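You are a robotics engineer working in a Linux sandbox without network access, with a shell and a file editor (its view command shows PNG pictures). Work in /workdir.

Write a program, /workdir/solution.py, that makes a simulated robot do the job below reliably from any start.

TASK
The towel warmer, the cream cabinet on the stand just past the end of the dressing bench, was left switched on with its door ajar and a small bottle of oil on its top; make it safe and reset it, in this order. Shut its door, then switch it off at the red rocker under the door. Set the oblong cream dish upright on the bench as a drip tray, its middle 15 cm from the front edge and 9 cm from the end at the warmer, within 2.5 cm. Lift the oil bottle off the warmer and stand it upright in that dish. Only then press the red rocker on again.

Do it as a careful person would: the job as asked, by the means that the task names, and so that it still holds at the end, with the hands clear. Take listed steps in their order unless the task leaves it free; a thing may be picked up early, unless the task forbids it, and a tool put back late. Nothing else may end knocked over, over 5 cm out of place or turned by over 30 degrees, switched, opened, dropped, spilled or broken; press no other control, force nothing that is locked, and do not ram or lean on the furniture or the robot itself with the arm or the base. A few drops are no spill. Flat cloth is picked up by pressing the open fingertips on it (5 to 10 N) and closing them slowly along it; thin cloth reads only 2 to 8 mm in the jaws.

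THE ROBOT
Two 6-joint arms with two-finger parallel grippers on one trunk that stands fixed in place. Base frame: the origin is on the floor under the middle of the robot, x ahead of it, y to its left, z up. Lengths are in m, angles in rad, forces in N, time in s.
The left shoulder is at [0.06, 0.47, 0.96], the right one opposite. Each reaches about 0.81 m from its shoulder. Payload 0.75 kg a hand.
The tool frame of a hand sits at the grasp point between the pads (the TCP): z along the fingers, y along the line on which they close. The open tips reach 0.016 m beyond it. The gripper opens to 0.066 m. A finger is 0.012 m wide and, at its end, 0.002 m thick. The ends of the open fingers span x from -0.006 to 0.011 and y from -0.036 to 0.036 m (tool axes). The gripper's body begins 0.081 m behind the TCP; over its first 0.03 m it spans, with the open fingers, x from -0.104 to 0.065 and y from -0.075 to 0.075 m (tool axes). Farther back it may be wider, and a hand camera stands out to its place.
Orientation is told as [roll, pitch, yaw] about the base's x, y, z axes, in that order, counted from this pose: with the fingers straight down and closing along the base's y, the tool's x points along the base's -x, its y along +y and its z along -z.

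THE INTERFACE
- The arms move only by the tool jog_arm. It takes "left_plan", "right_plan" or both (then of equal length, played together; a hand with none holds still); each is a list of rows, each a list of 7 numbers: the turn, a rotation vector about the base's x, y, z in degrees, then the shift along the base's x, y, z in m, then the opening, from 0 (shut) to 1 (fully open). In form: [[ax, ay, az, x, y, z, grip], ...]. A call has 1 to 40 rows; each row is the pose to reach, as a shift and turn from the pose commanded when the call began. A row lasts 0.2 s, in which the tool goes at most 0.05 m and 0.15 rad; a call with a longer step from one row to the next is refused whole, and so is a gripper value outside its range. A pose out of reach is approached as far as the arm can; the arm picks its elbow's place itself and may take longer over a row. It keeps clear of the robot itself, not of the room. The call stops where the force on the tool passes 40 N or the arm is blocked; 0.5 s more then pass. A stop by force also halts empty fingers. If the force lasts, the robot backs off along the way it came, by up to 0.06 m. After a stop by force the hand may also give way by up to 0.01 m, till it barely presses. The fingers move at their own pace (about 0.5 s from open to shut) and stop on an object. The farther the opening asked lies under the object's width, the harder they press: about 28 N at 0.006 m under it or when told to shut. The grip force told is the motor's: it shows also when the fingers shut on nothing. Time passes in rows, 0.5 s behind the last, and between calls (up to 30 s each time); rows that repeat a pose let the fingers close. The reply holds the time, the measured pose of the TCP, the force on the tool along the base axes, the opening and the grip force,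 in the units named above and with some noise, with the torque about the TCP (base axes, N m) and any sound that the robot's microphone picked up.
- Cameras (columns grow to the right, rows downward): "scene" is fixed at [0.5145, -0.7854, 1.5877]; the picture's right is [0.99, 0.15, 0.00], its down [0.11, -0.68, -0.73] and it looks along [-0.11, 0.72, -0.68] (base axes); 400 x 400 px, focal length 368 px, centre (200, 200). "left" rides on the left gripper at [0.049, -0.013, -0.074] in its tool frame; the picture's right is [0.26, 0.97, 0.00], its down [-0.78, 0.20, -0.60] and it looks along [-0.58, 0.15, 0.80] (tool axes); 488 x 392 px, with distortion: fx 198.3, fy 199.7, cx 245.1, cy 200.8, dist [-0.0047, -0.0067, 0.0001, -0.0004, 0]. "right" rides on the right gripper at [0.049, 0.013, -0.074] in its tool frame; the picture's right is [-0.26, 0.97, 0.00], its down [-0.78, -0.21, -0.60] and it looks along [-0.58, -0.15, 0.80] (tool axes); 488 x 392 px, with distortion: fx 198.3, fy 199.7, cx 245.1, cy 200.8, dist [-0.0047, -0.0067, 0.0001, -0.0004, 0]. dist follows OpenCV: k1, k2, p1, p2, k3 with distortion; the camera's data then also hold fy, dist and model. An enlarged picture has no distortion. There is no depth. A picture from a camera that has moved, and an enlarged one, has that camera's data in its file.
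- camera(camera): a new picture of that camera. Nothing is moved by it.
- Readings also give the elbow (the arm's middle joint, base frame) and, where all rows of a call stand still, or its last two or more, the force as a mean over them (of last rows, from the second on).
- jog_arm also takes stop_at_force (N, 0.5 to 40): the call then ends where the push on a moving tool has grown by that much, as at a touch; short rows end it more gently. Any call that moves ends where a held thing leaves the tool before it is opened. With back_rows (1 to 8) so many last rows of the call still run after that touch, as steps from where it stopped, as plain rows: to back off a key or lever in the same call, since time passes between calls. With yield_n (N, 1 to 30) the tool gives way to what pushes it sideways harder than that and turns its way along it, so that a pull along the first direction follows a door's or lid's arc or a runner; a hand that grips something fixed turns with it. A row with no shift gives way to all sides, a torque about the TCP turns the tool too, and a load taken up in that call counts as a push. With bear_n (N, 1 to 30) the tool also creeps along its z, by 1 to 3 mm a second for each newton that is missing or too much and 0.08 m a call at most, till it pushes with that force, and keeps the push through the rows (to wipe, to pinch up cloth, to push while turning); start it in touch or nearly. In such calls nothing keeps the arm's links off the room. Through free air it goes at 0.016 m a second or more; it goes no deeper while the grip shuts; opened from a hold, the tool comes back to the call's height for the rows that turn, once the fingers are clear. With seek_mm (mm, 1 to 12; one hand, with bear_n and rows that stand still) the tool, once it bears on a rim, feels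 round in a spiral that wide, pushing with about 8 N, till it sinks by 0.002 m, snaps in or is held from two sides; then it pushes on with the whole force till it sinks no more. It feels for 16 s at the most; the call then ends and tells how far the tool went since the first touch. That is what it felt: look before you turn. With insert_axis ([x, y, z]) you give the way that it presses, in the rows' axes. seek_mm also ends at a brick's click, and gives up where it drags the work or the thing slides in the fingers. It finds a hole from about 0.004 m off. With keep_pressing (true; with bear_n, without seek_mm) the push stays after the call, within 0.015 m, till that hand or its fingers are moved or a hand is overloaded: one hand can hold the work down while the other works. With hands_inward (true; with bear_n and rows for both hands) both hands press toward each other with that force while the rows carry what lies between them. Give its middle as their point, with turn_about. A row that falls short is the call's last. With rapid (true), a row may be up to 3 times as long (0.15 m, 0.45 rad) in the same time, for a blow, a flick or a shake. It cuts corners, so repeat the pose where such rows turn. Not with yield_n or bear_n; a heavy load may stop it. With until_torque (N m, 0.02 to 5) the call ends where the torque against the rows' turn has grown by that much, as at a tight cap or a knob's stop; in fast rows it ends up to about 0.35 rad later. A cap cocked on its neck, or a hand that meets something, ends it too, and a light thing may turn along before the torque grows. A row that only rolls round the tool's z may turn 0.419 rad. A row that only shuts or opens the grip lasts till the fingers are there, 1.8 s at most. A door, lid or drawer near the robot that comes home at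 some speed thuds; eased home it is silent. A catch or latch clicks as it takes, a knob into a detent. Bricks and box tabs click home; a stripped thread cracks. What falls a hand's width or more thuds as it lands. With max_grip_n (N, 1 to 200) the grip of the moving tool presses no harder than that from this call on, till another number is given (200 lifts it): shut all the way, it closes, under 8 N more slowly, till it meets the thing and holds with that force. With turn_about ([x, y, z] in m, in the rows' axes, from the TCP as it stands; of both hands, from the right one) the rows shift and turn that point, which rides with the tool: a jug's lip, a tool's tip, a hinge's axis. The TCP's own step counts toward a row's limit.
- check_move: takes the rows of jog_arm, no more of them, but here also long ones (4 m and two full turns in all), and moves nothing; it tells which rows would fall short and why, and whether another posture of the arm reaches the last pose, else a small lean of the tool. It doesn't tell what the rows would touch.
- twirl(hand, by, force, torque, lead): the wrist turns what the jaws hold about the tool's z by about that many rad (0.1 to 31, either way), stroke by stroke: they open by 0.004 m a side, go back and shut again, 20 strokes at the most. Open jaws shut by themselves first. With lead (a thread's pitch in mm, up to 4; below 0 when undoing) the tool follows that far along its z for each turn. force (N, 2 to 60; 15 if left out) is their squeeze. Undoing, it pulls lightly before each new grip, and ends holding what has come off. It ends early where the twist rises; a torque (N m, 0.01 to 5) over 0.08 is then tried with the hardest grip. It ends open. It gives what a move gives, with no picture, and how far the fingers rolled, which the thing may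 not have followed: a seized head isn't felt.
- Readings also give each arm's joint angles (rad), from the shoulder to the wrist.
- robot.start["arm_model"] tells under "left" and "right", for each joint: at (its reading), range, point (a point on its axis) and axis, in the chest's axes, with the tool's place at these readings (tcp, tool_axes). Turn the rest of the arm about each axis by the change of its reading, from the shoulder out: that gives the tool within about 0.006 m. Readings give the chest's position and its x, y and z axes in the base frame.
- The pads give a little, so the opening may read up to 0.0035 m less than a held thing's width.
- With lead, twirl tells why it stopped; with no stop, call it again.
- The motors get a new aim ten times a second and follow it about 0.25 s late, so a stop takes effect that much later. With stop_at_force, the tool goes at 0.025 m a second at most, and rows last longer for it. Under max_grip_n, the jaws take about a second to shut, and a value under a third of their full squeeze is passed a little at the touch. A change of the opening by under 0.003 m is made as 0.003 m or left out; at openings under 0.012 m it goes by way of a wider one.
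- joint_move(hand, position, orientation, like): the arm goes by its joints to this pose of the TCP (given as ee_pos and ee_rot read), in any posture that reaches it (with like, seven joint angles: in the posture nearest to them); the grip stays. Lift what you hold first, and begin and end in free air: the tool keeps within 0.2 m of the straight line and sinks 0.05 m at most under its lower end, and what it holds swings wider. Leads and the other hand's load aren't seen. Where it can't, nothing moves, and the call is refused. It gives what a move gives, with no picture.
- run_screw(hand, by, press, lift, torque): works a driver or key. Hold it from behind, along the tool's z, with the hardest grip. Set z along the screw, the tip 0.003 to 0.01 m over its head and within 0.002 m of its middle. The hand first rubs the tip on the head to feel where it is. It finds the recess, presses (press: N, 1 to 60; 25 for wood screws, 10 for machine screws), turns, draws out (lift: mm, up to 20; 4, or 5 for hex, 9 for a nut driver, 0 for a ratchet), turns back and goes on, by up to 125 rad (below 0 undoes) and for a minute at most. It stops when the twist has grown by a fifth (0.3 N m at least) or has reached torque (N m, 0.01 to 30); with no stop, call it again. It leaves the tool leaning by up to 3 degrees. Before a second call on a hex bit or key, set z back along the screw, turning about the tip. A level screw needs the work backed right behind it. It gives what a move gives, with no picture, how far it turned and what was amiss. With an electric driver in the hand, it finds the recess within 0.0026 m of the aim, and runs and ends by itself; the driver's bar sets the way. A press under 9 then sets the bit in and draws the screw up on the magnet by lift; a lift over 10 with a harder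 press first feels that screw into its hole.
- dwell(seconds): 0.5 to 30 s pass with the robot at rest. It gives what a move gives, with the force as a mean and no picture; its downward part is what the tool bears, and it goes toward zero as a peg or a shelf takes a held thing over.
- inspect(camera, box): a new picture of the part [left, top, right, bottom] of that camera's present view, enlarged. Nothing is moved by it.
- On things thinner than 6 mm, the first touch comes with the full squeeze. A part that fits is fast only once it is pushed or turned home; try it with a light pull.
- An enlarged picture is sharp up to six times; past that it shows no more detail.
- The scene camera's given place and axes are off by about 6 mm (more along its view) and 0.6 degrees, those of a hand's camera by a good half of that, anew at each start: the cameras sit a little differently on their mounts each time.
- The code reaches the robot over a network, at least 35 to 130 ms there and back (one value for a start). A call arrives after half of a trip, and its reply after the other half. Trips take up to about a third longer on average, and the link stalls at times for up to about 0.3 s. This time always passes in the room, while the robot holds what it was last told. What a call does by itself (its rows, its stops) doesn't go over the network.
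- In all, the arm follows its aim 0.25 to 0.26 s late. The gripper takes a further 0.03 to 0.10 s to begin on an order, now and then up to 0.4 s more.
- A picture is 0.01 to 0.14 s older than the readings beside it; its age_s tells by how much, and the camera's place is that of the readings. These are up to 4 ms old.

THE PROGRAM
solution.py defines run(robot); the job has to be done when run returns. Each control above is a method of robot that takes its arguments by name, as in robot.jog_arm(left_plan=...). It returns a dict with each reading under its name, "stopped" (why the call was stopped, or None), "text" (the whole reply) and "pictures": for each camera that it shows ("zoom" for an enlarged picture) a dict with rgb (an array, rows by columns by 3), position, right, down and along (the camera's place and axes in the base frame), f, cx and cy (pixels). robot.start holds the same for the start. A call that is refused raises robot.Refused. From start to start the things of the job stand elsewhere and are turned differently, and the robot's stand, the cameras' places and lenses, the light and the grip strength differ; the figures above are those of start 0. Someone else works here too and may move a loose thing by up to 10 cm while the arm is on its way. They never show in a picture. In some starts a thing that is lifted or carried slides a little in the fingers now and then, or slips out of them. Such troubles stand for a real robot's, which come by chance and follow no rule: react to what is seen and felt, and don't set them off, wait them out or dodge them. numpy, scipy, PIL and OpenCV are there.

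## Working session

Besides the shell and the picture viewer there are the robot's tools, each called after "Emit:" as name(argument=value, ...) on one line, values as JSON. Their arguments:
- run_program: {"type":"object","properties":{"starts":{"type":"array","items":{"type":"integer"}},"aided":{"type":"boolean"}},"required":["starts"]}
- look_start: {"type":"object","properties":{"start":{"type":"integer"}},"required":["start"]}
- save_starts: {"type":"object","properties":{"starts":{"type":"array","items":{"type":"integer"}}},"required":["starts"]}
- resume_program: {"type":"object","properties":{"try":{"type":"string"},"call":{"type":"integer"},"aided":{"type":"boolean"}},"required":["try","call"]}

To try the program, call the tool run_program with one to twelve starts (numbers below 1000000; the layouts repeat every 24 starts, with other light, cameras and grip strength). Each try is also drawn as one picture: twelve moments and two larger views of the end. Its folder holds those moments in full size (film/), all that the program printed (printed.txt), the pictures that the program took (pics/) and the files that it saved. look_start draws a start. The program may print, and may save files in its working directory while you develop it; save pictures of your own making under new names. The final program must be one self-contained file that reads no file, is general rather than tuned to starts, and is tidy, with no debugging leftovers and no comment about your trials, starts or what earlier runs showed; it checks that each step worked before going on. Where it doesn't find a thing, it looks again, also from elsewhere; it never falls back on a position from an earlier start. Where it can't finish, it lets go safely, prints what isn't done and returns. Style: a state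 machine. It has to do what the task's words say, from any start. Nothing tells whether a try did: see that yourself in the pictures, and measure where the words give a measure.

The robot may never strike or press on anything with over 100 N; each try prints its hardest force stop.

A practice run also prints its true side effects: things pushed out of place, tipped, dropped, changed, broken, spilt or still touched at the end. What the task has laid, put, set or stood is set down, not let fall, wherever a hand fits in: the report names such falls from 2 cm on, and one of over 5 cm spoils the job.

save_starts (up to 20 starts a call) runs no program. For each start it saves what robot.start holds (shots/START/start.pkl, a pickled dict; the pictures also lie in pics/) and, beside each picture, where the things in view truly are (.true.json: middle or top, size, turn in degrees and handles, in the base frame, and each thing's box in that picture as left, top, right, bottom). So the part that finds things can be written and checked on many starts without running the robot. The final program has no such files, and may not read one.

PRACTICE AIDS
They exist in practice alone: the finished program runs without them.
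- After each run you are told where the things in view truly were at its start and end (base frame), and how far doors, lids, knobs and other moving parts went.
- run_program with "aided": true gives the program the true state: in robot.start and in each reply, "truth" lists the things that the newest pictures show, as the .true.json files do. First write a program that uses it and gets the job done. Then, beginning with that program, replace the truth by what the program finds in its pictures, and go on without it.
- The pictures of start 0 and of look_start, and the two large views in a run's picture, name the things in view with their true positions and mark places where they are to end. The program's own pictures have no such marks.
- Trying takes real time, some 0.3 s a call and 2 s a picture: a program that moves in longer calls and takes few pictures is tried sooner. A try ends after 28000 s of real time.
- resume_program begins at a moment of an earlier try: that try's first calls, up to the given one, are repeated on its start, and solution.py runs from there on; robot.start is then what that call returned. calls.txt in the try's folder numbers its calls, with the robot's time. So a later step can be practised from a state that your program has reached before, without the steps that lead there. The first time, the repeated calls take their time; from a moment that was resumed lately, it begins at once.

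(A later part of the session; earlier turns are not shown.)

```bash
cd /workdir && cat src/c_loose.py
```

```text
# ------------------------------------------------------------------ the dish, the bottle and the rocker

DISH_HALF, DISH_HEIGHT, DISH_FLOOR, RIB_TOP = np.array([0.0625, 0.045, 0.0]), 0.024, 0.008, 0.0095
CAP_MIDDLE, ROCKER_HALF = 0.074, np.array([0.0066, 0.0104])


class Seen:
    """A thing found in a picture: the middle of its foot, its axes, and how well its edges showed."""

    def __init__(self, fit, pos, axes, *parts):
        self.fit, self.pos, self.axes, self.support = fit, pos, axes, fit.support(*parts)
        self.yaw = np.arctan2(axes[1, 0], axes[0, 0])
        self.tilt = np.arccos(np.clip(axes[2, 2], -1, 1))


def reaches_for(view, point, metres):
    return [np.clip(view.scale(np.asarray(point)) * reach, 2.5, 24) for reach in metres]


def dish_outline():
    """Points round the dish's rim, and their outward normals."""
    angle = np.r_[np.zeros(3), np.linspace(0.2, 1.37, 4), np.full(5, np.pi / 2)]
    share = np.ones((12, 3))
    share[:3, 1], share[7:, 0] = [0.17, 0.5, 0.83], [0.9, 0.7, 0.5, 0.3, 0.1]
    normals = np.c_[np.cos(angle), np.sin(angle), 0 * angle]
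    points = share * (DISH_HALF - [0.0256, 0.0256, 0]) + 0.0256 * normals + (DISH_HEIGHT - 0.0005) * UP
    mirrors = np.array([[[x, y, 1]] for x in (-1, 1) for y in (-1, 1)])
    return (points * mirrors).reshape(-1, 3), (normals * mirrors).reshape(-1, 3)


def dish_ribs():
    """Points round the four ribs on the dish's floor, and their outward normals."""
    outline = [(0.0026 * side, y, side, 0) for side in (-1, 1) for y in (-0.015, -0.005, 0.005, 0.015)]
    outline += [(0.0, 0.0211 * side, 0, side) for side in (-1, 1)]
    ribs = np.array([(0.0209 * (k - 1.5) + x, y, DISH_FLOOR, nx, ny, 0) for k in range(4) for x, y, nx, ny in outline])
    return ribs[:, :3], ribs[:, 3:]


DISH_RIM, DISH_RIBS = dish_outline(), dish_ribs()


def dish_wire(view, pos, axes, rough=False):
    wire = Wire(view)

    def add(part, points, normals, tone, usable=True):
        wire.add(part, points @ axes.T + pos, cross(UP, normals) @ axes.T, normals @ axes.T, tone, usable)

    (rim, outward), (ribs, aside) = DISH_RIM, DISH_RIBS
    add("rim", rim, outward, CREAM if rough else unit(CREAM - DARK))
    if not rough:
        add("rim", rim - 0.0027 * outward, outward, DARK)
        eye = (view.pos - pos) @ axes
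        at_rim = ribs + (eye - ribs) * (DISH_HEIGHT - DISH_FLOOR) / max(eye[2] - DISH_FLOOR, 1e-3)
        add("ribs", ribs, aside, -DARK, (np.abs(at_rim[:, :2]) < DISH_HALF[:2] - 0.005).all(1))
    return wire


def fit_dish(view, pos, axes, spread, metres=(0.008, 0.006, 0.004, 0.003, 0.002, 0.002)):
    fit = Fit(lambda v: dish_wire(view, v[:3], turn(v[3:]) @ axes), [*pos, 0, 0, 0], spread,
              reaches_for(view, pos, metres), 0.01)
    return Seen(fit, fit.values[:3], turn(fit.values[3:]) @ axes)


def find_dish(view, middle, span):
    """The dish standing on the bench within span of middle, or None."""
    def rough(pose):
        return dish_wire(view, np.array([*pose[:2], BENCH_TOP]), spin(pose[2]), True)

    found = []
    for pose in search(rough, middle[:2], span, 0.008, np.radians(np.arange(-90, 90, 15)), 0.03, 6):
        for x, y, yaw in search(rough, pose[:2], 0, 0.002, pose[2] + np.radians([-8, -4, 0, 4, 8]), 0.03, 2):
            found.append(fit_dish(view, np.array([x, y, BENCH_TOP]), spin(yaw), [0.01, 0.01, 0.004, 0.01, 0.01, 0.1]))
    found = [seen for seen in found if seen.support > 0.6 and seen.fit.support("ribs") > 0.4 and is_smooth(view, seen)]
    return max(found, key=lambda seen: seen.support, default=None)


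def is_smooth(view, dish):
    """Whether the dish's wall is plain, unlike wicker or towelling."""
    rim, outward = DISH_RIM
    wall = view.project((rim - 0.011 * outward) @ dish.axes.T + dish.pos)
    steps = [view.sample(wall + shift, view.tones) - view.sample(wall - shift, view.tones) for shift in np.eye(2)]
    return np.median(np.hypot(*steps)[:, 0]) < 0.04


def bottle_wire(view, foot, axis):
    """The bottle's outline, and the edges of its label, which does not go all the way round."""
    wire, sight = Wire(view), view.pos - foot
    height = sight @ axis
    far = max(np.linalg.norm(sight - height * axis), 1e-6)
    near = (sight - height * axis) / far
    side = cross(axis, near)
    # Stretches of the profile from one (level, radius, slope) to another.
    for low, high, count, tone in (((0.008, 0.0162, 0.0), (0.04, 0.0162, 0.0), 8, ANY),
                                   ((0.0435, 0.016, -0.1), (0.045, 0.0156, -0.36), 3, GLASS),
                                   ((0.047, 0.0147, -0.53), (0.055, 0.0104, -0.53), 4, GLASS),
                                   ((0.069, 0.0114, 0.0), (0.08, 0.0114, 0.0), 5, DARK)):
        level, radius, slope = np.linspace(low, high, count).T[..., None]
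        cos = (radius + (height - level) * slope) / far
        for hand in (-1, 1):
            out = np.clip(cos, -0.99, 0.99) * near + hand * np.sqrt(np.maximum(1 - cos ** 2, 0.02)) * side
            past_cap = radius * out + (far * near - radius * out) * (0.07 - level) / np.maximum(height - level, 0.03)
            clear = (np.linalg.norm(past_cap, axis=1) > 0.0135) | (tone is not GLASS)
            wire.add("outline", foot + level * axis + radius * out, unit(axis + slope * out), out, tone,
                     clear & (np.abs(cos[:, 0]) < 0.95))
    for part, level, radius, way, facing, span, tone in (
            ("outline", 0.083, 0.0105, 1, np.sign(0.083 - height), 0.8, DARK),
            ("foot", 0.001, 0.015, -1, 1, 0.9, GLASS),
            ("label", 0.006, 0.0162, -1, 1, 1.1, -0.3 * AMBER),
            ("label", 0.0413, 0.0162, 1, 1, 1.1, -0.3 * AMBER - 0.1 * DARK)):
        angle = np.linspace(-span, span, int(12 * span))[:, None]
        out = facing * np.cos(angle) * near + np.sin(angle) * side
        wire.add(part, foot + level * axis + radius * out, cross(axis, out), way * axis, tone)
    return wire


def fit_bottle(view, foot, axes, spread, metres=(0.008, 0.005, 0.003, 0.002, 0.002)):
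    """Fits the place of the bottle's cap and its lean about that."""
    def pose(values):
        leaning = axes @ turn([values[3], values[4], 0.0])
        return values[:3] - CAP_MIDDLE * leaning[:, 2], leaning

    def model(values):
        foot, leaning = pose(values)
        return bottle_wire(view, foot, leaning[:, 2])

    fit = Fit(model, [*(foot + CAP_MIDDLE * axes[:, 2]), 0, 0], spread, reaches_for(view, foot, metres), 0.02)
    return Seen(fit, *pose(fit.values), "outline")


def cap_of(bottle):
    return bottle.pos + CAP_MIDDLE * bottle.axes[:, 2]


def find_bottle(view, foot, span):
    """The bottle standing, if aslant, at the height of foot within span of it, or None."""
    def upright(pose):
        return bottle_wire(view, np.array([*pose[:2], foot[2]]), UP)

    found = []
    for pose in search(upright, foot[:2], span, 0.004, [0.0], 0.25, 8):
        seen = fit_bottle(view, np.array([*pose[:2], foot[2]]), np.eye(3), [0.015, 0.015, 0.006, 0.05, 0.05])
        if has_dark_cap(view, seen) and all(np.linalg.norm(cap_of(other) - cap_of(seen)) > 0.004 for other in found):
            found += [fit_bottle(view, cap_of(seen) - CAP_MIDDLE * axes[:, 2], axes, [0.008, 0.008, 0.005, 0.05, 0.05])
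                      for axes in turn(np.outer(0.09 * np.arange(-3, 4), EY))]
    found = [seen for seen in found
             if seen.support > 0.8 and has_dark_cap(view, seen) and (np.abs(seen.pos - foot)[:2] < span).all()]
    return max(found, key=lambda seen: seen.fit.hits.sum() - 20 * seen.tilt, default=None)


def has_dark_cap(view, bottle):
    """Whether the cap is dark and the near side of the shoulder under it amber."""
    axis, angle = bottle.axes[:, 2], np.linspace(-1.2, 1.2, 7)[:, None]
    side = unit(cross(axis, view.pos - bottle.pos))
    ring = np.cos(angle) * cross(side, axis) + np.sin(angle) * side
    cap, shoulder = (np.median(view.sample(view.project(bottle.pos + points), view.tones), 0)
                     for points in (np.outer(np.linspace(0.071, 0.079, 5), axis),
                                    np.vstack([0.0455 * axis + 0.0155 * ring, 0.049 * axis + 0.014 * ring])))
    return cap[0] < np.percentile(view.tones[..., 0], 85) - 0.45 and (cap - shoulder) @ [0, 0.6, -0.8] > 0.13


def find_rocker(view, guess, inward):
    """Where the red rocker shows on the warmer's front near guess, or None."""
    scale, red = view.scale(guess), view.tones @ np.float32([0.0, -1.0, 0.3])
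    _, _, stats, middles = cv2.connectedComponentsWithStats((red - np.median(red) > 0.5).astype(np.uint8))
    found = [(area, view.on_plane(middle, guess, inward)) for area, middle in zip(stats[1:, cv2.CC_STAT_AREA], middles[1:])
             if 0.4 < area / (4 * ROCKER_HALF.prod() * scale ** 2) < 2.5]
    found = [(area, point) for area, point in found if np.linalg.norm(point - guess) < 0.06]
    return max(found, key=lambda blob: blob[0])[1] if found else None


def fit_rocker(view, face, yaw):
    """The middle of the rocker's face in an enlarged picture, its distance told by its height; or None."""
    def model(middle):
        (side, up), z = ROCKER_HALF, middle[2]
        key = Box((0.0, -side, z - up), (0.0047, side, z + up), 0.0, (*middle[:2], yaw))
        return key.draw(Wire(view), "rocker", "-x-y +x-y -x+y +x+y -x+z +x+z -x-z +x-z", 12, tone=RED)

    fit = Fit(model, face, [0.02] * 3, (40, 28, 18, 10, 6, 4, 3), 0.05)
    return fit.values if fit.support() > 0.45 else None


def lamp_lit(view, lamp):
    """Whether the lamp beside the rocker glows; None where it is out of sight."""
    around = view.project(lamp) + view.scale(lamp) * 0.0005 * (np.mgrid[:25, :25].reshape(2, -1).T - 12)
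    if view.shows(around).mean() < 0.85:
        return None
    colours = view.sample(around, view.rgb).astype(float)
    return bool((colours - np.median(colours, 0)).sum(1).max() > 90)
```

```bash
cd /workdir && cat src/d_arm.py src/d_errand.py
```

```text
# ------------------------------------------------------------------ the arms

TOOL_DOWN = np.diag([-1.0, 1.0, -1.0])
TUCKED = np.array([0.24, 0.0, 0.2])
FIRM = 25.0  # newtons as read, of which about half is the joints' friction


def attitude(yaw, tilt, bank=0.0):
    """Tool axes with the fingers pointing along yaw and tilt below level, banked about that heading."""
    return spin(yaw) @ turn(bank * EX) @ turn((np.pi / 2 + tilt) * EY)


def in_sight(distance):
    """The point in tool axes that the hand camera sees best at this distance, clear of the fingers."""
    return np.array([0.049 - 0.17 * distance, 0.0, 0.985 * distance - 0.074])


def finger_wire(view):
    """The outline of the two open fingers, in tool axes."""
    wire = Wire(view)
    outer, near, far = np.array([[0.0078, 0.0359, 0.0158], [0.0078, 0.0329, 0.0158], [-0.0016, 0.0329, 0.0158]])
    edges = ((outer + [0.0048, 0.0087, -0.022], outer, EY, 12), (near, far, UP, 8),
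             (far, far + [-0.0105, 0.0028, -0.03], -EY, 12))
    for mirror, (begin, end, outward, count) in itertools.product(([1, -1, 1], [1, 1, 1]), edges):
        points = begin + np.linspace(1 / 7, 6 / 7, count)[:, None] * (end - begin)
        wire.add("finger", points * mirror, unit(end - begin) * mirror, outward * mirror, DARK)
    return wire


def hide_fingers(view, width):
    """Leaves the fingers, that far apart, out of a picture whose camera is given in tool axes."""
    sections = ((0.016, -0.002, 0.008, 0.003), (-0.025, -0.016, 0.017, 0.02), (-0.04, -0.021, 0.02, 0.04),
                (-0.065, -0.03, 0.02, 0.045))
    for side, pair in itertools.product((-1, 1), zip(sections, sections[1:])):
        view.hide([(x, side * (width / 2 + y), z) for z, *xs, thick in pair for x in xs for y in (0, thick)])
    return view


def straight_lines(view):
    """The rays to both ends of each long straight edge in a picture, and its weight."""
    grey = view.tones[..., 0]
    grey = np.clip(255 + 400 * (grey - np.percentile(grey, 98)), 0, 255).astype(np.uint8)
    found = cv2.createLineSegmentDetector().detect(grey)[0]
    ends = np.empty((0, 2, 2)) if found is None else found.reshape(-1, 2, 2)
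    length = np.linalg.norm(ends[:, 0] - ends[:, 1], axis=1)
    keep = length > 14
    if keep.any():
        keep &= view.shows(ends.mean(1))
    return view.rays(ends[keep]), np.minimum(length[keep], 80) / 40


class Arm:
    """One arm, moved by true poses of its tool.

    The joints' readings are off by fixed amounts, which are found from the room's level and
    upright edges in the hand camera. The commands lead the joints by their friction and sag.
    Joints are counted as waist, lean of the upper arm, bend of the elbow, roll, pitch, twist.
    """

    DOUBT = np.array([0.015, 0.008, 0.008, 0.045, 0.015, 0.04])
    SLACK = np.array([[0.003, 0.009, 0.005, 0.006, 0.001, 0.005], [-0.003, -0.011, -0.013, -0.006, -0.009, -0.005]])
    SAG = np.array([[0, -0.031, 0, 0, 0, 0], [0, -0.082, 0, 0, 0, 0]])

    def __init__(self, robot, side, rest):
        self.robot, self.side, self.rest = robot, side, rest
        model, chest = robot.start["arm_model"][side], np.array(robot.start["chest position"])
        chain = np.array([model["point"][k] for k in (1, 3, 5)] + [model["tcp"]]) + chest
        self.shoulder, self.links = chain[0], np.linalg.norm(np.diff(chain, axis=0), axis=1)
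        mirror = np.sign(model["axis"][0][2])
        crank = np.arctan2(*(chain[1] - chain[0])[[0, 2]]) - model["at"][1]
        self.signs, self.zero = np.array([mirror, 1, 1, mirror, 1, mirror]), np.array([0, crank, -crank, 0, 0, 0])
        self.offsets, self.slack, self.falling = np.zeros(6), self.SLACK.copy(), np.zeros(6, int)
        self.opening, self.aim, self.lines, self.room = 1.0, None, [], np.eye(3)
        self._note(robot.start)
        self.hand = spin(-self.bearing(self.pose[0])) @ self.pose[1]
        view = self._on_tool(robot.start["pictures"][side])
        fit = Fit(lambda change: finger_wire(view.nudged(change)), np.zeros(6), [0.004] * 2 + [0.006] * 4,
                  (30, 20, 12, 8, 4, 3), 0.04)
        self.nudge = fit.values * (fit.support() > 0.6)
        self.mount = hide_fingers(view.nudged(self.nudge), self.width)
        self.lines.append((self.joints, *straight_lines(self.mount)))

    # ---- kinematics

    def forward(self, joints):
        """TCP and tool axes at these joints; several sets of joints may be stacked."""
        joints = np.asarray(joints, float)[..., None]
        upper = turn(joints[..., 0, :] * UP) @ turn(joints[..., 1, :] * EY)
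        fore = upper @ turn(joints[..., 2, :] * EY)
        tool = fore @ turn(joints[..., 3, :] * UP) @ turn(joints[..., 4, :] * EY) @ turn(joints[..., 5, :] * UP)
        return self.shoulder + sum(size * axes[..., 2] for size, axes in zip(self.links, (upper, fore, tool))), tool

    def inverse(self, pos, axes):
        wrist = pos - self.links[2] * axes[:, 2] - self.shoulder
        upper, fore, far = self.links[0], self.links[1], np.linalg.norm(wrist)
        out = np.hypot(*wrist[:2])
        waist = np.arctan2(wrist[1], wrist[0])
        lean = np.arctan2(out, wrist[2]) - np.arccos(min((far ** 2 + upper ** 2 - fore ** 2) / (2 * far * upper), 1.0))
        slope = np.arctan2(out - upper * np.sin(lean), wrist[2] - upper * np.cos(lean))
        hand = (spin(waist) @ turn(slope * EY)).T @ axes
        roll = np.arctan(hand[1, 2] / hand[0, 2]) if np.hypot(hand[0, 2], hand[1, 2]) > 1e-6 else 0.0
        hand = spin(-roll) @ hand
        return np.array([waist, lean, slope - lean, roll, np.arctan2(hand[0, 2], hand[2, 2]),
                         np.arctan2(hand[1, 0], hand[1, 1])])

    def reaches(self, pos, axes, stretch=0.98):
        return np.linalg.norm(pos - self.links[2] * axes[:, 2] - self.shoulder) < stretch * self.links[:2].sum()

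    def bearing(self, pos):
        return np.arctan2(pos[1] - self.shoulder[1], pos[0] - self.shoulder[0])

    def facing(self, pos, tilt, twist=0.0):
        """Tool axes that point straight out from the shoulder at pos, tilt below level."""
        return attitude(self.bearing(pos), tilt) @ spin(twist)

    def bringing(self, point, target, tilt, twist=0.0):
        """The pose facing out that brings a point in tool axes to target."""
        pos = target
        for _ in range(6):
            pos = target - self.facing(pos, tilt, twist) @ point
        return pos, self.facing(pos, tilt, twist)

    @property
    def pose(self):
        return self.forward(self.joints + self.offsets)

    # ---- seeing

    def _on_tool(self, picture):
        view = View(picture)
        pos, axes = self.forward(self.joints)
        return view.posed((view.pos - pos) @ axes, axes.T @ view.axes)

    def _in_room(self, view):
        pos, axes = self.pose
        return view.posed(pos + axes @ view.pos, axes @ view.axes)

    def look(self, learn=False):
        """A picture from the hand camera at its true pose; with learn, it also refines the joints' offsets."""
        picture = self.robot.camera(camera=self.side)["pictures"][self.side]
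        view = hide_fingers(self._on_tool(picture).nudged(self.nudge), self.width)
        if learn:
            self.lines.append((self.joints, *straight_lines(view)))
            self.calibrate()
        return self._in_room(view)

    def zoom(self, point, radius):
        """An enlarged picture of what lies within radius of a point."""
        view = self._in_room(self.mount)
        middle, half = view.project(point), radius * view.scale(point)
        box = np.clip([middle - half, middle + half], 0, view.rgb.shape[1::-1]).astype(int)
        picture = self.robot.inspect(camera=self.side, box=box.ravel().tolist())["pictures"]["zoom"]
        return self._in_room(hide_fingers(self._on_tool(picture).nudged(self.nudge), self.width))

    def _slants(self, offsets):
        """By what angle each line seen so far misses each of the room's three directions."""
        slants = []
        for joints, rays, _ in self.lines:
            axes = self.room.T @ self.forward(joints + offsets)[1]
            normal, middle = (unit(v) @ np.swapaxes(axes, -1, -2) for v in (cross(rays[:, 0], rays[:, 1]), rays.sum(1)))
            slants.append(normal / np.sqrt(1.02 - middle ** 2))
        return np.concatenate(slants, -2)

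    def calibrate(self):
        weights = np.concatenate([weight for _, _, weight in self.lines])
        trials = np.vstack([self.offsets, np.random.default_rng(0).normal(size=(1500, 6)) * 1.3 * self.DOUBT])
        agreement = np.exp(-0.5 * (np.abs(self._slants(trials)).min(-1) / 0.02) ** 2) @ weights
        offsets = trials[(agreement - 0.2 * ((trials / self.DOUBT) ** 2).sum(1)).argmax()]
        for width in (0.03, 0.02, 0.015, 0.01, 0.01):
            slants = self._slants(offsets + np.vstack([np.zeros(6), 1e-3 * np.diag(self.DOUBT)]))
            slants = slants[:, np.arange(len(weights)), np.abs(slants[0]).argmin(1)]
            slopes = 1e3 * (slants[1:] - slants[0])
            weighted = slopes * weights / (1 + (slants[0] / width) ** 2) ** 2 / 0.02 ** 2
            step = np.linalg.solve(weighted @ slopes.T + np.eye(6), weighted @ slants[0] + offsets / self.DOUBT)
            offsets = offsets - step * self.DOUBT
        self.offsets = offsets

    # ---- moving

    def _note(self, reply):
        self.joints = np.delete(reply[self.side + "_joint angles"], 2) * self.signs + self.zero
        self.width, self.force = reply[self.side + "_width"], np.array(reply[self.side + "_wrist_force"])
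        self.stopped, self.clicked = reply["stopped"], "click" in reply["text"]
        self.meant = self.joints.copy()
        if self.stopped:
            self.aim = None

    def _lead(self, joints):
        """The command that brings the joints' readings from where they were last meant to these."""
        moves = np.abs(joints - self.meant) > 0.0008
        self.falling = np.where(moves, joints < self.meant, self.falling)
        self.meant = np.where(moves, joints, self.meant)
        out = self.links[0] * np.sin(joints[1]) + self.links[1] * np.sin(joints[1] + joints[2])
        return self.meant + (self.slack + out * self.SAG)[self.falling, np.arange(6)]

    def _finish(self, reply, learn):
        meant = self.meant
        self._note(reply)
        if learn and not self.stopped:
            self.slack[self.falling, np.arange(6)] += np.clip(meant - self.joints, -0.015, 0.015)
            self.slack = np.clip(self.slack, self.SLACK - 0.025, self.SLACK + 0.025)

    def _swing(self, joints):
        self.aim = self._lead(joints)
        pos, axes = self.forward(self.aim)
        like = np.insert((self.aim - self.zero) * self.signs, 2, 0.0)
        angles = Rotation.from_matrix(axes @ TOOL_DOWN).as_euler("xyz")
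        return self.robot.joint_move(hand=self.side, position=pos.tolist(), orientation=angles.tolist(),
                                     like=like.tolist())

    def _check(self):
        if self.stopped:
            raise Trouble(f"the {self.side} arm was {self.stopped}")

    def _rejoin(self):
        """After a stop the commanded pose is unknown; this sets it to where the arm stands."""
        if self.aim is None:
            self._finish(self._swing(self.joints), False)

    def _line(self, pos, axes, pace):
        """Joint commands along a straight line; the hand's attitude changes evenly as seen from the waist."""
        self._rejoin()
        start, first = self.pose[0], self.hand
        self.hand = spin(-self.bearing(pos)) @ axes
        swing = rotvec(self.hand @ first.T)
        count = 1 + int(max(np.linalg.norm(pos - start) / pace, np.linalg.norm(swing) / 0.08))
        for share in np.arange(1, count + 1) / count:
            point = start + share * (pos - start)
            yield point, self.inverse(point, spin(self.bearing(point)) @ turn(share * swing) @ first) - self.offsets

    def _play(self, aims, learn):
        """Plays joint commands as rows of jog_arm, split where a step would be too long."""
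        pos, axes = self.forward(self.aim)
        rows = []
        for aim in aims:
            (here, there), (was, will) = self.forward([self.aim, aim])
            count = 1 + int(max(np.linalg.norm(there - here) / 0.04, np.linalg.norm(rotvec(will @ was.T)) / 0.12))
            for point, frame in zip(*self.forward(np.linspace(self.aim, aim, count + 1)[1:])):
                rows.append([*np.degrees(rotvec(frame @ axes.T)).tolist(), *(point - pos).tolist(), self.opening])
            self.aim = aim
        self._finish(self.robot.jog_arm(**{self.side + "_plan": rows}), learn)

    def glide(self, pos, axes, pace=0.015, learn=True):
        """Goes in a straight line by pace metres a row."""
        path = [joints for _, joints in self._line(pos, axes, pace)]
        for first in range(0, len(path), 30):
            self._play([self._lead(joints) for joints in path[first:first + 30]], learn)
            self._check()

    def settle(self, pos, axes, pace=0.015, within=0.003):
        """Glides to a pose and makes up for what is left."""
        self.glide(pos, axes, pace)
        if np.linalg.norm(self.pose[0] - pos) > within:
            self.glide(pos, axes, pace)

    def feel(self, pos, axes, pace, give, within=np.inf):
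        """Creeps toward a pose till a click, a firm push or till it hangs back by give; tells whether one came.

        Sticking joints hang back too, so it takes more while the pose is farther off than within.
        """
        way = unit(pos - self.pose[0])
        for point, aim in [(point, self._lead(joints)) for point, joints in self._line(pos, axes, pace)]:
            self._play([aim], False)
            behind, left = (point - self.pose[0]) @ way, (pos - self.pose[0]) @ way
            if self.clicked or self.stopped or behind > give + max(left - within, 0.0) or -self.force @ way > FIRM:
                return True
        return False

    def back_off(self, distance):
        """Draws the hand back along its fingers."""
        pos, axes = self.pose
        self.glide(pos - distance * axes[:, 2], spin(self.bearing(pos)) @ self.hand, 0.01, learn=False)

    def tuck(self, bearing):
        """Draws the hand in and up without turning the waist, then turns to a bearing."""
        def tucked(angle):
            return self.shoulder + spin(angle) @ TUCKED, attitude(angle, np.pi / 2)

        if self.joints[4] < 0 and abs(self.joints[3]) > 0.2:
            # A wrist that is bent upward can pass through straight only with the hand in the arm's plane.
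            pos, axes = self.pose
            pos = pos - 0.05 * axes[:, 2]
            self.glide(pos, self.facing(pos, np.arcsin(-axes[2, 2])))
        pos, axes = tucked(self.bearing(self.pose[0]))
        if np.linalg.norm(self.pose[0] - pos) > 0.02:
            self.glide(pos, axes, 0.03)
        if abs(self.bearing(pos) - bearing) > 0.03:
            self.hand = attitude(0.0, np.pi / 2)
            self._finish(self._swing(self.inverse(*tucked(bearing)) - self.offsets), True)
            self._check()

    def park(self):
        self.tuck(self.rest)

    def reach_out(self, pos, axes):
        """Goes to a pose from anywhere, by way of the tucked posture."""
        self.tuck(self.bearing(pos))
        self.glide(pos, axes, 0.025)

    def grip(self, opening, rows=1):
        """Opens or shuts the fingers evenly over some rows, with the tool at rest."""
        self._rejoin()
        plan = [[0.0] * 6 + [float(share)] for share in np.linspace(self.opening, opening, rows + 1)[1:]]
        self.opening = opening
        self._note(self.robot.jog_arm(**{self.side + "_plan": plan + plan[-1:] * 2}))


# ------------------------------------------------------------------ moving things

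class Errand:
    """One arm taking a loose thing to another place, with its fingers tilted that far below level.

    A subclass tells how its thing is found (find, fit), looked at (viewpoint) and held (grasp,
    carrying). Places are those of the middle of the thing's foot.
    """

    GAPS = (0.05, 0.024, 0.0)
    LIFT = 0.02
    name = opening = widths = None

    def __init__(self, arm, tilt):
        self.arm, self.tilt, self.hold, self.trail = arm, tilt, None, []

    def sight(self, guess, span=0.13):
        """Looks for the thing near guess, from several sides if need be; None if it is not there."""
        for farther, aside in ((0.0, 0.0), (0.05, 0.0), (0.05, 0.06), (0.05, -0.06)):
            self.arm.glide(*self.viewpoint(guess, farther, aside), pace=0.02)
            seen = self.find(self.arm.look(learn=True), guess, span)
            if seen:
                return seen
        return None

    def go_and_see(self, guess, span=0.13):
        self.arm.grip(1.0)
        self.arm.reach_out(*self.viewpoint(guess, 0.0, 0.0))
        return self.sight(guess, span)

    def follow(self, view, seen):
        """The standing thing in a new picture, if it is still about where it was seen."""
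        again = self.fit(view, seen.pos, seen.axes, 0.01)
        if again.support < self.sure:
            again = self.find(view, seen.pos, 0.025)
        return again if again and np.linalg.norm(again.pos - seen.pos) < 0.02 else None

    def approach(self, seen):
        """Brings the open fingers round the thing, looking anew at each stage; None if it has gone."""
        for gap in self.GAPS:
            for _ in range(4):
                pos, axes = self.grasp(seen)
                if not self.arm.reaches(pos, axes, 0.998):
                    raise Trouble(f"the {self.name} is out of reach")
                self.arm.glide(pos - gap * axes[:, 2], axes, 0.006 + 0.2 * gap)
                seen = self.follow(self.arm.look(), seen)
                if seen is None:
                    return None
                pos, axes = self.grasp(seen)
                miss = np.linalg.norm(pos - gap * axes[:, 2] - self.arm.pose[0])
                if miss < 0.004 + 0.1 * gap:
                    break
            else:
                return None
        return seen

    def pick(self, seen):
        """Takes the thing and lifts it a little."""
        for _ in range(4):
            self.arm.grip(self.opening)
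            there = self.approach(seen)
            if there:
                break
            self.arm.back_off(0.04)
            self.arm.grip(1.0)
            seen = self.sight(seen.pos)
            if seen is None:
                raise Trouble(f"the {self.name} is not where it was")
        else:
            raise Trouble(f"the hand did not get round the {self.name}")
        pos, axes = self.arm.pose
        self.arm.grip(0.0, 7)
        self.hold, self.trail = (axes.T @ (there.pos - pos), axes.T @ there.axes), []
        self.check_grip()
        self.carry(there.pos + self.LIFT * UP, 0.005)
        self.measure_hold()

    def check_grip(self):
        if not self.widths[0] < self.arm.width < self.widths[1]:
            self.hold = None
            raise Trouble(f"the {self.name} is not in the fingers")

    def held(self):
        pos, axes = self.arm.pose
        return pos + axes @ self.hold[0], axes @ self.hold[1]

    def measure_hold(self):
        """Finds how the thing sits in the fingers now."""
        view, (tcp, tool), (pos, axes) = self.close_look(), self.arm.pose, self.held()
        fits = [self.fit(view, tcp + swing @ (pos - tcp), swing @ axes, 0.1)
                for swing in turn(np.outer([0.0, 0.09, -0.09, 0.18, -0.18, 0.3, -0.3], tool[:, 1]))]
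        best = max(fits, key=lambda seen: seen.fit.hits.sum())
        if best.support > 0.5:
            self.hold = tool.T @ (best.pos - tcp), tool.T @ best.axes

    def close_look(self):
        return self.arm.look()

    def carry(self, foot, pace=0.015):
        self.trail.append(foot)
        self.arm.settle(*self.carrying(foot), pace)
        self.check_grip()

    def touch_down(self, foot):
        """Lowers the thing by feel from just above its place."""
        self.arm.glide(*self.carrying(foot + 0.016 * UP), 0.005)
        self.measure_hold()
        self.arm.glide(*self.carrying(foot + 0.01 * UP), 0.003)
        if not self.arm.feel(*self.carrying(foot - 0.025 * UP), 0.002, give=0.0045, within=0.029):
            raise Trouble(f"nothing bears the {self.name}")

    def let_go(self):
        self.arm.grip(self.opening, 8)
        self.hold = None
        self.arm.back_off(0.07)

    def lower(self, foot):
        self.touch_down(foot)
        self.let_go()

    def put_back(self):
        """Returns a held thing along the way it came."""
        self.check_grip()
        for foot in self.trail[-2::-1]:
            self.arm.glide(*self.carrying(foot))
        self.lower(self.trail[0] - self.LIFT * UP)


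class DishErrand(Errand):
    """The dish is pinched by its long wall on the right, the hand banked to that wall's flare."""

    name, opening, widths, sure = "dish", 0.45, (0.0015, 0.01), 0.6
    find = staticmethod(find_dish)

    def __init__(self, arm, yaw):
        super().__init__(arm, None)
        self.yaw = yaw

    @staticmethod
    def fit(view, pos, axes, lean):
        return fit_dish(view, pos, axes, [0.008, 0.008, 0.004, lean, lean, 0.1])

    def viewpoint(self, foot, farther, aside):
        return self.arm.bringing(in_sight(0.22 + farther) + aside * EY, foot, np.radians(58))

    def pinch(self, foot, yaw):
        """The steepest pinch within reach."""
        wall = foot + spin(yaw) @ [0.0, 0.0035 - DISH_HALF[1], DISH_HEIGHT - 0.008]
        for tilt in np.radians(np.arange(68, 33, -2)):
            axes = attitude(yaw, min(tilt, self.tilt or tilt), np.radians(17))
            if self.arm.reaches(wall + 0.04 * UP, axes):
                return wall - axes @ [0.003, 0.0, 0.009], axes
        raise Trouble("the dish is out of reach")

    def grasp(self, seen):
        return self.pinch(seen.pos, self.yaw + (seen.yaw - self.yaw + np.pi / 2) % np.pi - np.pi / 2)

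    def carrying(self, foot):
        half_turns = round((np.arctan2(*self.held()[1][1::-1, 0]) - self.yaw) / np.pi)
        axes = spin(self.yaw + np.pi * half_turns) @ self.hold[1].T
        return foot - axes @ self.hold[0], axes

    def bound_for(self, goal):
        """Keeps the pinch flat enough for the goal to be in reach."""
        self.tilt = np.arcsin(-self.pinch(goal, self.yaw)[1][2, 2] / np.cos(np.radians(17)))


class BottleErrand(Errand):
    """The bottle is held by its cap."""

    name, opening, widths, sure = "bottle", 1.0, (0.012, 0.03), 0.72
    PADS = np.array([0.002, 0.0, 0.002])
    find = staticmethod(find_bottle)

    @staticmethod
    def fit(view, pos, axes, lean):
        return fit_bottle(view, pos, axes, [0.005, 0.005, 0.005, lean, lean])

    def close_look(self):
        foot, axes = self.held()
        return self.arm.zoom(foot + 0.045 * axes[:, 2], 0.055)

    def look_past(self):
        """A picture with the held bottle left out."""
        view, (foot, axes) = self.arm.look(), self.held()
        view.hide(bottle_wire(view, foot, axes[:, 2]).points)
        return view

    def viewpoint(self, foot, farther, aside):
        return self.arm.bringing(in_sight(0.19 + farther) + aside * EY, foot + 0.045 * UP, self.tilt)

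    def grasp(self, seen):
        return self.arm.bringing(self.PADS, cap_of(seen), self.tilt)

    def carrying(self, foot):
        x, y, z = self.hold[1][:, 2]
        tilt = np.clip(np.arcsin(-z), max(self.tilt - 0.25, 0.05), self.tilt + 0.25)
        return self.arm.bringing(self.hold[0], foot, tilt, np.arctan2(y, -x))
```

```bash
cd /workdir && cat src/e_job.py; cat src/z_log.py; cat rep.sh mk.sh mkd.sh
```

```text
# ------------------------------------------------------------------ the job

# Places in the bench's frame and in the warmer's. Only the left arm reaches the warmer's top and
# only the right one the dish, so the bottle changes hands standing on the warmer's stand.
DISH_PLACE = (0.15, -0.09, BENCH_TOP)
ROCKER, LAMP = (0.012, -0.358, 0.834), (0.006, 0.0355, 0.0)
HANDOVER = (-0.055, -0.52, STAND_TOP)
WAY_DOWN = ((-0.085, -0.49, WARMER_TOP + 0.02), (-0.08, -0.53, 0.98), (-0.08, -0.53, 0.85))
OVER_RIM = BENCH_TOP + DISH_HEIGHT + 0.016
FINGERTIP = np.array([-0.0016, 0.0, 0.0158])
PRESS_TILT, FETCH_TILT = np.radians([27, 13])
STEPS = ("shut the door", "switch off", "set the dish", "stand the bottle", "switch on")


def apart(a, b):
    return np.linalg.norm((a - b)[:2])


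class Job:
    """The states of the job. Each returns the name of the next one or raises Trouble."""

    def __init__(self, robot):
        self.robot = robot
        self.left, self.right = Arm(robot, "left", 0.0), Arm(robot, "right", -1.1)
        self.room = self.dish = self.bottle = self.errand = None
        self.done = set()

    def scene(self):
        """The fixed camera's whole view at twice its size, with the arms out of the way."""
        self.left.park()
        self.right.park()
        plain = self.robot.camera(camera="scene")["pictures"]["scene"]
        height, width = (size // 2 for size in plain["rgb"].shape[:2])
        tiles = []
        for top, left in itertools.product((0, height), (0, width)):
            zoom = self.robot.inspect(camera="scene", box=[left, top, left + width, top + height])["pictures"]["zoom"]
            small = cv2.resize(zoom["rgb"], (width, height), interpolation=cv2.INTER_AREA)
            gain = np.median((plain["rgb"][top:top + height, left:left + width] + 1.0) / (small + 1.0), axis=(0, 1))
            tiles.append({**zoom, "rgb": zoom["rgb"] * gain})
        rgb = np.vstack([np.hstack([tile["rgb"] for tile in row]) for row in (tiles[:2], tiles[2:])])
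        view = View({**tiles[0], "rgb": np.clip(rgb, 0, 255).astype(np.uint8)})
        return view.nudged(self.room.nudge) if self.room else view

    def survey(self):
        room = Room(self.scene())
        if not room.found:
            self.left.rest, self.right.rest = self.left.rest - 0.15, self.right.rest + 0.7
            raise Trouble("the warmer and the bench are not made out")
        self.room = room
        for arm in (self.left, self.right):
            arm.room = spin(room.corner[2])
            arm.calibrate()
        return "shut the door"

    # ---- the door and the rocker

    def shut_door(self):
        arm, room = self.left, self.room

        def on_door(angle, out):
            return arm.bringing(0.016 * UP, place(room.warmer - [0, 0, angle], (-out, -0.17, 1.07)), np.radians(35))

        arm.grip(0.0)
        arm.reach_out(*on_door(room.door, 0.05))
        arm.look(learn=True)
        arm.glide(*on_door(room.door, 0.02), pace=0.008, learn=False)
        arm.feel(*on_door(0.0, -0.04), pace=0.005, give=0.014)
        arm.back_off(0.04)
        angle = room.door_angle(self.scene())
        if angle is None or angle > 0.025:
            room.door = room.door if angle is None else angle
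            raise Trouble("the door does not show shut")
        self.done.add("shut the door")
        return "switch off"

    def at_rocker(self, face, offset):
        """The pose with the fingertips that far from the rocker's face, in the warmer's axes.

        Their edge is square to the front, which keeps the knuckles off the overhanging door, and the
        hand is banked away from the door's handle.
        """
        yaw = self.room.warmer[2]
        axes = attitude(yaw, PRESS_TILT, np.radians(-25))
        return face + spin(yaw) @ offset - axes @ FINGERTIP, axes

    def sight_rocker(self):
        arm, warmer = self.left, self.room.warmer
        guess = place(warmer, ROCKER)
        arm.reach_out(*arm.bringing(FINGERTIP, guess + spin(warmer[2]) @ (-0.08, 0.0, 0.04), PRESS_TILT))
        arm.look(learn=True)
        for offset in ((-0.075, 0.012, 0.05), (-0.1, 0.04, 0.06), (-0.1, -0.015, 0.07)):
            arm.glide(*self.at_rocker(guess, offset))
            face = find_rocker(arm.look(learn=True), guess, spin(warmer[2])[:, 0])
            if face is not None:
                face = fit_rocker(arm.zoom(face, 0.035), face, warmer[2])
            if face is not None:
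                return face
        raise Trouble("the rocker is not found")

    def switch(self, on):
        """Presses the rocker, its left half for on and its right half for off, till the lamp agrees."""
        arm, yaw = self.left, self.room.warmer[2]
        arm.grip(0.0)
        face = self.sight_rocker()
        for shift in (0.0, 0.002, -0.002, 0.004, None):
            aside = (0.0058 + (shift or 0.0)) * (1 if on else -1)
            arm.glide(*self.at_rocker(face, (-0.055, 0.012, 0.043)))
            arm.settle(*self.at_rocker(face, (-0.04, 0.008, 0.036)), pace=0.008)
            face = fit_rocker(arm.zoom(face, 0.03), face, yaw)
            lit = None if face is None else lamp_lit(arm.look(), face + spin(yaw) @ LAMP)
            print("rocker", face, lit)
            if lit is on:
                return
            if lit is None or shift is None:
                raise Trouble("the lamp does not show the warmer " + ("on" if on else "off"))
            for gap in (0.022, 0.009):
                arm.glide(*self.at_rocker(face, (-gap, aside, 0.003)), pace=0.006)
            arm.feel(*self.at_rocker(face, (0.016, aside, 0.003)), pace=0.0015, give=0.006)
            print("tip", arm.pose[0] + arm.pose[1] @ FINGERTIP - face)
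            arm.glide(*self.at_rocker(face, (-0.03, aside, 0.003)), pace=0.008, learn=False)

    def switch_off(self):
        self.switch(False)
        self.done.add("switch off")
        return "take stock"

    def switch_on(self):
        self.switch(True)
        self.done.add("switch on")
        return "look over"

    # ---- the dish and the bottle

    def right_tilt(self, *feet):
        """The steepest tilt at which the right hand reaches the bottle at all these places, or None."""
        for tilt in np.radians(np.arange(54, 33, -2)):
            if all(self.right.reaches(*self.right.bringing(np.zeros(3), np.array([*foot[:2], BENCH_TOP + 0.12]), tilt))
                   for foot in feet):
                return tilt
        return None

    def locate_dish(self, view):
        corner = self.room.corner
        dish = find_dish(view, place(corner, (0.17, -0.25, 0.0)), (0.17, 0.25))
        for spot in (DISH_PLACE, (0.15, -0.25, BENCH_TOP), (0.15, -0.42, BENCH_TOP)):
            dish = dish or DishErrand(self.right, corner[2]).go_and_see(place(corner, spot))
        if dish is None:
            raise Trouble("the dish is not found")
        return dish

    def locate_bottle(self, view):
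        """One picture does not tell the bottle's height, so each surface is searched within its own bounds."""
        warmer, corner = self.room.warmer, self.room.corner
        in_dish = np.array([*self.dish.pos[:2], BENCH_TOP + RIB_TOP])
        bottle = None
        for foot, span in ((place(warmer, (0.155, -0.205, WARMER_TOP)), (0.16, 0.21)),
                           (place(warmer, (0.02, -0.49, STAND_TOP)), (0.125, 0.075)), (in_dish, 0.04),
                           (place(corner, (0.14, -0.14, BENCH_TOP)), 0.14)):
            bottle = bottle or find_bottle(view, foot, span)
        for arm, foot, tilt, span in ((self.right, in_dish, 0.75, 0.04), (self.right, place(warmer, HANDOVER), 0.7, 0.05),
                                      (self.left, place(warmer, (0.06, -0.3, WARMER_TOP)), FETCH_TILT, 0.13)):
            if bottle is None:
                bottle = BottleErrand(arm, tilt).go_and_see(foot, span)
                arm.park()
        if bottle is None:
            raise Trouble("the bottle is not found standing")
        return bottle

    def take_stock(self):
        """Looks where the dish and the bottle stand, and chooses the next step from that."""
        self.done -= {"set the dish", "stand the bottle"}
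        view, goal = self.scene(), place(self.room.corner, DISH_PLACE)
        self.dish = self.locate_dish(view)
        if apart(self.dish.pos, goal) < 0.02:
            self.done.add("set the dish")
        self.bottle = self.locate_bottle(view)
        inside = (np.abs((self.bottle.pos - self.dish.pos) @ self.dish.axes) < [0.04, 0.025, 0.03]).all()
        print("stock", self.dish.pos, self.dish.pos - goal, self.dish.support, self.bottle.pos, self.bottle.support, self.bottle.tilt)
        if apart(self.dish.pos, goal) > (0.02 if inside else 0.014):
            return "empty the dish" if inside else "set the dish"
        if inside and self.bottle.tilt < 0.095:
            self.done.add("stand the bottle")
            return "switch on"
        near = self.bottle.pos[2] < 1.0 and self.right_tilt(self.bottle.pos, goal)
        return "stand the bottle" if near else "fetch the bottle"

    def look_over(self):
        """Ends the job, unless something was moved meanwhile; then the warmer goes off again first."""
        view, before = self.scene(), (self.dish, self.bottle)
        now = (self.locate_dish(view), self.locate_bottle(view))
        if all(apart(new.pos, old.pos) < 0.015 for new, old in zip(now, before)):
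            return None
        self.done -= {"set the dish", "stand the bottle", "switch on"}
        return "switch off"

    def start(self, errand, guess):
        """Begins an errand; returns its thing as the hand camera sees it."""
        self.errand = errand
        seen = errand.go_and_see(guess)
        if seen is None:
            raise Trouble(f"the hand camera does not find the {errand.name}")
        return seen

    def set_dish(self):
        errand = DishErrand(self.right, self.room.corner[2])
        dish = self.start(errand, self.dish.pos)
        # What the two cameras differ by at the dish, they also differ by at its goal.
        differ = dish.pos - self.dish.pos if apart(dish.pos, self.dish.pos) < 0.02 else np.zeros(3)
        goal = place(self.room.corner, DISH_PLACE) + differ * [1, 1, 0]
        goal[2] = dish.pos[2]
        errand.bound_for(goal)
        errand.pick(dish)
        errand.carry(goal + errand.LIFT * UP, 0.01)
        errand.measure_hold()
        errand.lower(goal)
        return "take stock"

    def fetch_bottle(self):
        errand, warmer = BottleErrand(self.left, FETCH_TILT), self.room.warmer
        errand.pick(self.start(errand, self.bottle.pos))
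        for spot in WAY_DOWN:
            if spot[2] < errand.trail[0][2] + 0.05:
                errand.carry(place(warmer, spot))
                errand.measure_hold()
        errand.carry(place(warmer, HANDOVER) + 0.025 * UP, 0.01)
        errand.lower(place(warmer, HANDOVER))
        return "take stock"

    def lift_over_dish(self, target):
        """Takes the bottle with the right hand and lifts it higher than the dish's rim."""
        errand = BottleErrand(self.right, self.right_tilt(self.bottle.pos, target))
        errand.pick(self.start(errand, self.bottle.pos))
        errand.carry(np.array([*errand.trail[0][:2], OVER_RIM]))
        return errand

    def stand_bottle(self):
        """The bottle stands upright only midway between two of the dish's ribs, so that is checked at touch."""
        errand, dish = self.lift_over_dish(self.dish.pos), self.dish
        beside = dish.pos + spin(self.right.bearing(dish.pos)) @ [-0.04, 0.07, 0.0]
        errand.carry(np.array([*beside[:2], OVER_RIM]))
        errand.measure_hold()
        dish = find_dish(errand.look_past(), dish.pos, 0.03)
        if dish is None or apart(dish.pos, self.dish.pos) > 0.022:
            raise Trouble("the dish is not at its place")
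        errand.carry(np.array([*dish.pos[:2], OVER_RIM]), 0.01)
        errand.measure_hold()
        # Pressing down pushes the soft arm a little outward.
        dish, aside = self.dish_under(errand, dish), -0.002 * spin(self.right.bearing(dish.pos))[:, 0]
        for _ in range(4):
            errand.touch_down(dish.pos + RIB_TOP * UP + aside)
            errand.measure_hold()
            dish = self.dish_under(errand, dish)
            miss = errand.held()[0] - dish.pos - RIB_TOP * UP
            print("touch", errand.held()[0], dish.pos, dish.support, miss)
            if (np.abs(miss @ dish.axes) < [0.002, 0.008, 0.005]).all():
                break
            aside -= miss * [0.7, 0.7, 0.0]
        errand.let_go()
        return "take stock"

    @staticmethod
    def dish_under(errand, dish):
        """The dish as it shows now past the held bottle."""
        again = DishErrand.fit(errand.look_past(), dish.pos, dish.axes, 0.01)
        if again.support < 0.35 or apart(again.pos, dish.pos) > 0.008:
            raise Trouble("the dish has moved")
        return again

    def empty_dish(self):
        stand = place(self.room.warmer, HANDOVER)
        errand = self.lift_over_dish(stand)
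        errand.carry(np.array([*stand[:2], OVER_RIM]))
        errand.lower(stand)
        return "take stock"

    def clear_hands(self):
        """Sets down whatever is held and draws both arms back."""
        errand, self.errand = self.errand, None
        try:
            if errand and errand.hold:
                errand.put_back()
        except (Trouble, self.robot.Refused) as trouble:
            print(f"putting the {errand.name} back: {trouble}")
            if errand.hold:
                self.errand = errand
                return
        for arm in (self.left, self.right):
            try:
                arm.park()
            except (Trouble, self.robot.Refused) as trouble:
                print(f"drawing back: {trouble}")


def run(robot):
    job = Job(robot)
    # Each state with its action, the state that follows trouble, and how often it may be entered.
    states = {
        "survey": (job.survey, "survey", 3),
        "shut the door": (job.shut_door, "shut the door", 3),
        "switch off": (job.switch_off, "switch off", 4),
        "take stock": (job.take_stock, "take stock", 20),
        "set the dish": (job.set_dish, "take stock", 6),
        "fetch the bottle": (job.fetch_bottle, "take stock", 4),
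        "stand the bottle": (job.stand_bottle, "take stock", 5),
        "empty the dish": (job.empty_dish, "take stock", 3),
        "switch on": (job.switch_on, "switch on", 4),
        "look over": (job.look_over, "look over", 3),
    }
    state, entered, troubles = "survey", collections.Counter(), 0
    while state and entered[state] < states[state][2] and troubles < 3:
        action, after_trouble, _ = states[state]
        entered[state] += 1
        try:
            state, troubles = action(), 0
        except (Trouble, robot.Refused) as trouble:
            print(f"{state}: {trouble}")
            job.clear_hands()
            state, troubles = after_trouble, troubles + 1
    job.clear_hands()
    missing = [step for step in STEPS if step not in job.done]
    print("not done: " + ", ".join(missing) if missing else "done")


import pickle, sys, traceback
LOG=[];ZLOG=[];_out=open('log.txt','w')
def _w(*a): _print(*a,file=_out,flush=True)
_print=print
def print(*a):
    _w('##',*a)
    if len(a)==1: _print(*a)
def _wrap(name):
    f=getattr(Arm,name)
    def g(self,*a,**k):
        try: return f(self,*a,**k)
        finally:
            p,R=self.pose
            extra=''
            if name in('glide','feel'): extra=f'err={np.round((p-a[0])*1e3,1)} rot={np.degrees(np.linalg.norm(rotvec(R@a[1].T))):.1f}'
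            if name=='_play' and sys._getframe(1).f_code.co_name=='feel': extra=f"lag={np.round((p-sys._getframe(1).f_locals['point'])*1e3,1)}"
            if name!='_play' or extra:
                r=self.last
                _w(f"[{N[0]}] t={r['time_s']} {self.side[0]} {name} p={np.round(p,4)} {extra} w={self.width} F={r[self.side+'_wrist_force']}",self.stopped or '',*[l for l in r['text'].split('\n') if 'heard' in l])
    setattr(Arm,name,g)
_note=Arm._note
def _n(self,r): self.last=r;_note(self,r)
Arm._note=_n
for _k in('glide','feel','grip','_play'): _wrap(_k)
def _wl(name):
    f=getattr(Arm,name)
    def g(self,*a,**k):
        v=f(self,*a,**k)
        (LOG if name=='look' else ZLOG).append((N[0],self.side,v.pos,v.axes,self.width,self.pose,self.offsets))
        if k.get('learn'): _w(f'[{N[0]}] {name} {self.side} off={np.degrees(self.offsets).round(1)}')
        return v
    setattr(Arm,name,g)
_wl('look');_wl('zoom')
def _we(name):
    f=getattr(Errand,name)
    def g(self,*a,**k):
        h=self.hold;r=f(self,*a,**k)
        if name=='measure_hold':
            _w(f'[{N[0]}] hold {self.name} d={np.round((self.hold[0]-h[0])*1e3,1)} turn={np.degrees(rotvec(self.hold[1]@h[1].T)).round(1)} up={self.held()[1][:,2].round(3)} foot={self.held()[0].round(4)}','KEPT' if self.hold is h else '', SUP[-1])
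        else: _w(f'[{N[0]}] {name} {self.name}',r and (r.pos.round(4),round(float(r.yaw),3),round(float(r.support),2),round(float(np.degrees(r.tilt)),1)))
        return r
    setattr(Errand,name,g)
for _k in('sight','follow','measure_hold'): _we(_k)
SUP=[];_si=Seen.__init__
def _s(self,*a): _si(self,*a);SUP.append(round(float(self.support),2))
Seen.__init__=_s
def _wj(name):
    f=getattr(Job,name)
    def g(self): _w('=====',name);return f(self)
    setattr(Job,name,g)
for _k in('survey','shut_door','switch_off','switch_on','take_stock','set_dish','fetch_bottle','stand_bottle','empty_dish','look_over','clear_hands'): _wj(_k)
N=[0];T={}
class _R:
    def __init__(s,r): s._r=r;s.start=r.start;s.Refused=r.Refused
    def __getattr__(s,k):
        f=getattr(s._r,k)
        def g(**kw):
            N[0]+=1;r=f(**kw)
            for t in r.get('truth',[]):
                if t['name'] in('soap dish','oil dropper bottle','lid','towel warmer switch'):
                    v=(t.get('centre'),t.get('tilt',t.get('now')))
                    if T.get(t['name'])!=v: T[t['name']]=v;_w('      truth',t['name'][-6:],*v)
            return r
        return g
_run=run
def run(robot):
    np.set_printoptions(suppress=True,linewidth=200,precision=4)
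    try: _run(_R(robot))
    except Exception: _print('EXC',traceback.format_exc().strip().split('\n')[-1][:200]);_w(traceback.format_exc())
    pickle.dump(LOG,open('log.pkl','wb'));pickle.dump(ZLOG,open('zlog.pkl','wb'))
#!/bin/bash
# rep.sh RUN : brief of each try
for d in /workdir/runs/$1_start*; do echo "--- $(basename $d): $(grep -E '^=====' $d/log.txt | sed 's/===== //' | sed 's/take_stock/./' | tr '\n' ' ')"; grep -E "^## (touch|[a-z ]+:)|KEPT|Error" $d/log.txt | cut -c1-170; grep "truth bottle" $d/log.txt | tail -1; done
#!/bin/bash
cd /workdir/src; cat $(for n in "$@"; do echo $n.py; done) > ../solution.py
cd /workdir; ./mk.sh a_head b_vision c_things c_loose d_arm d_errand e_job z_log
```

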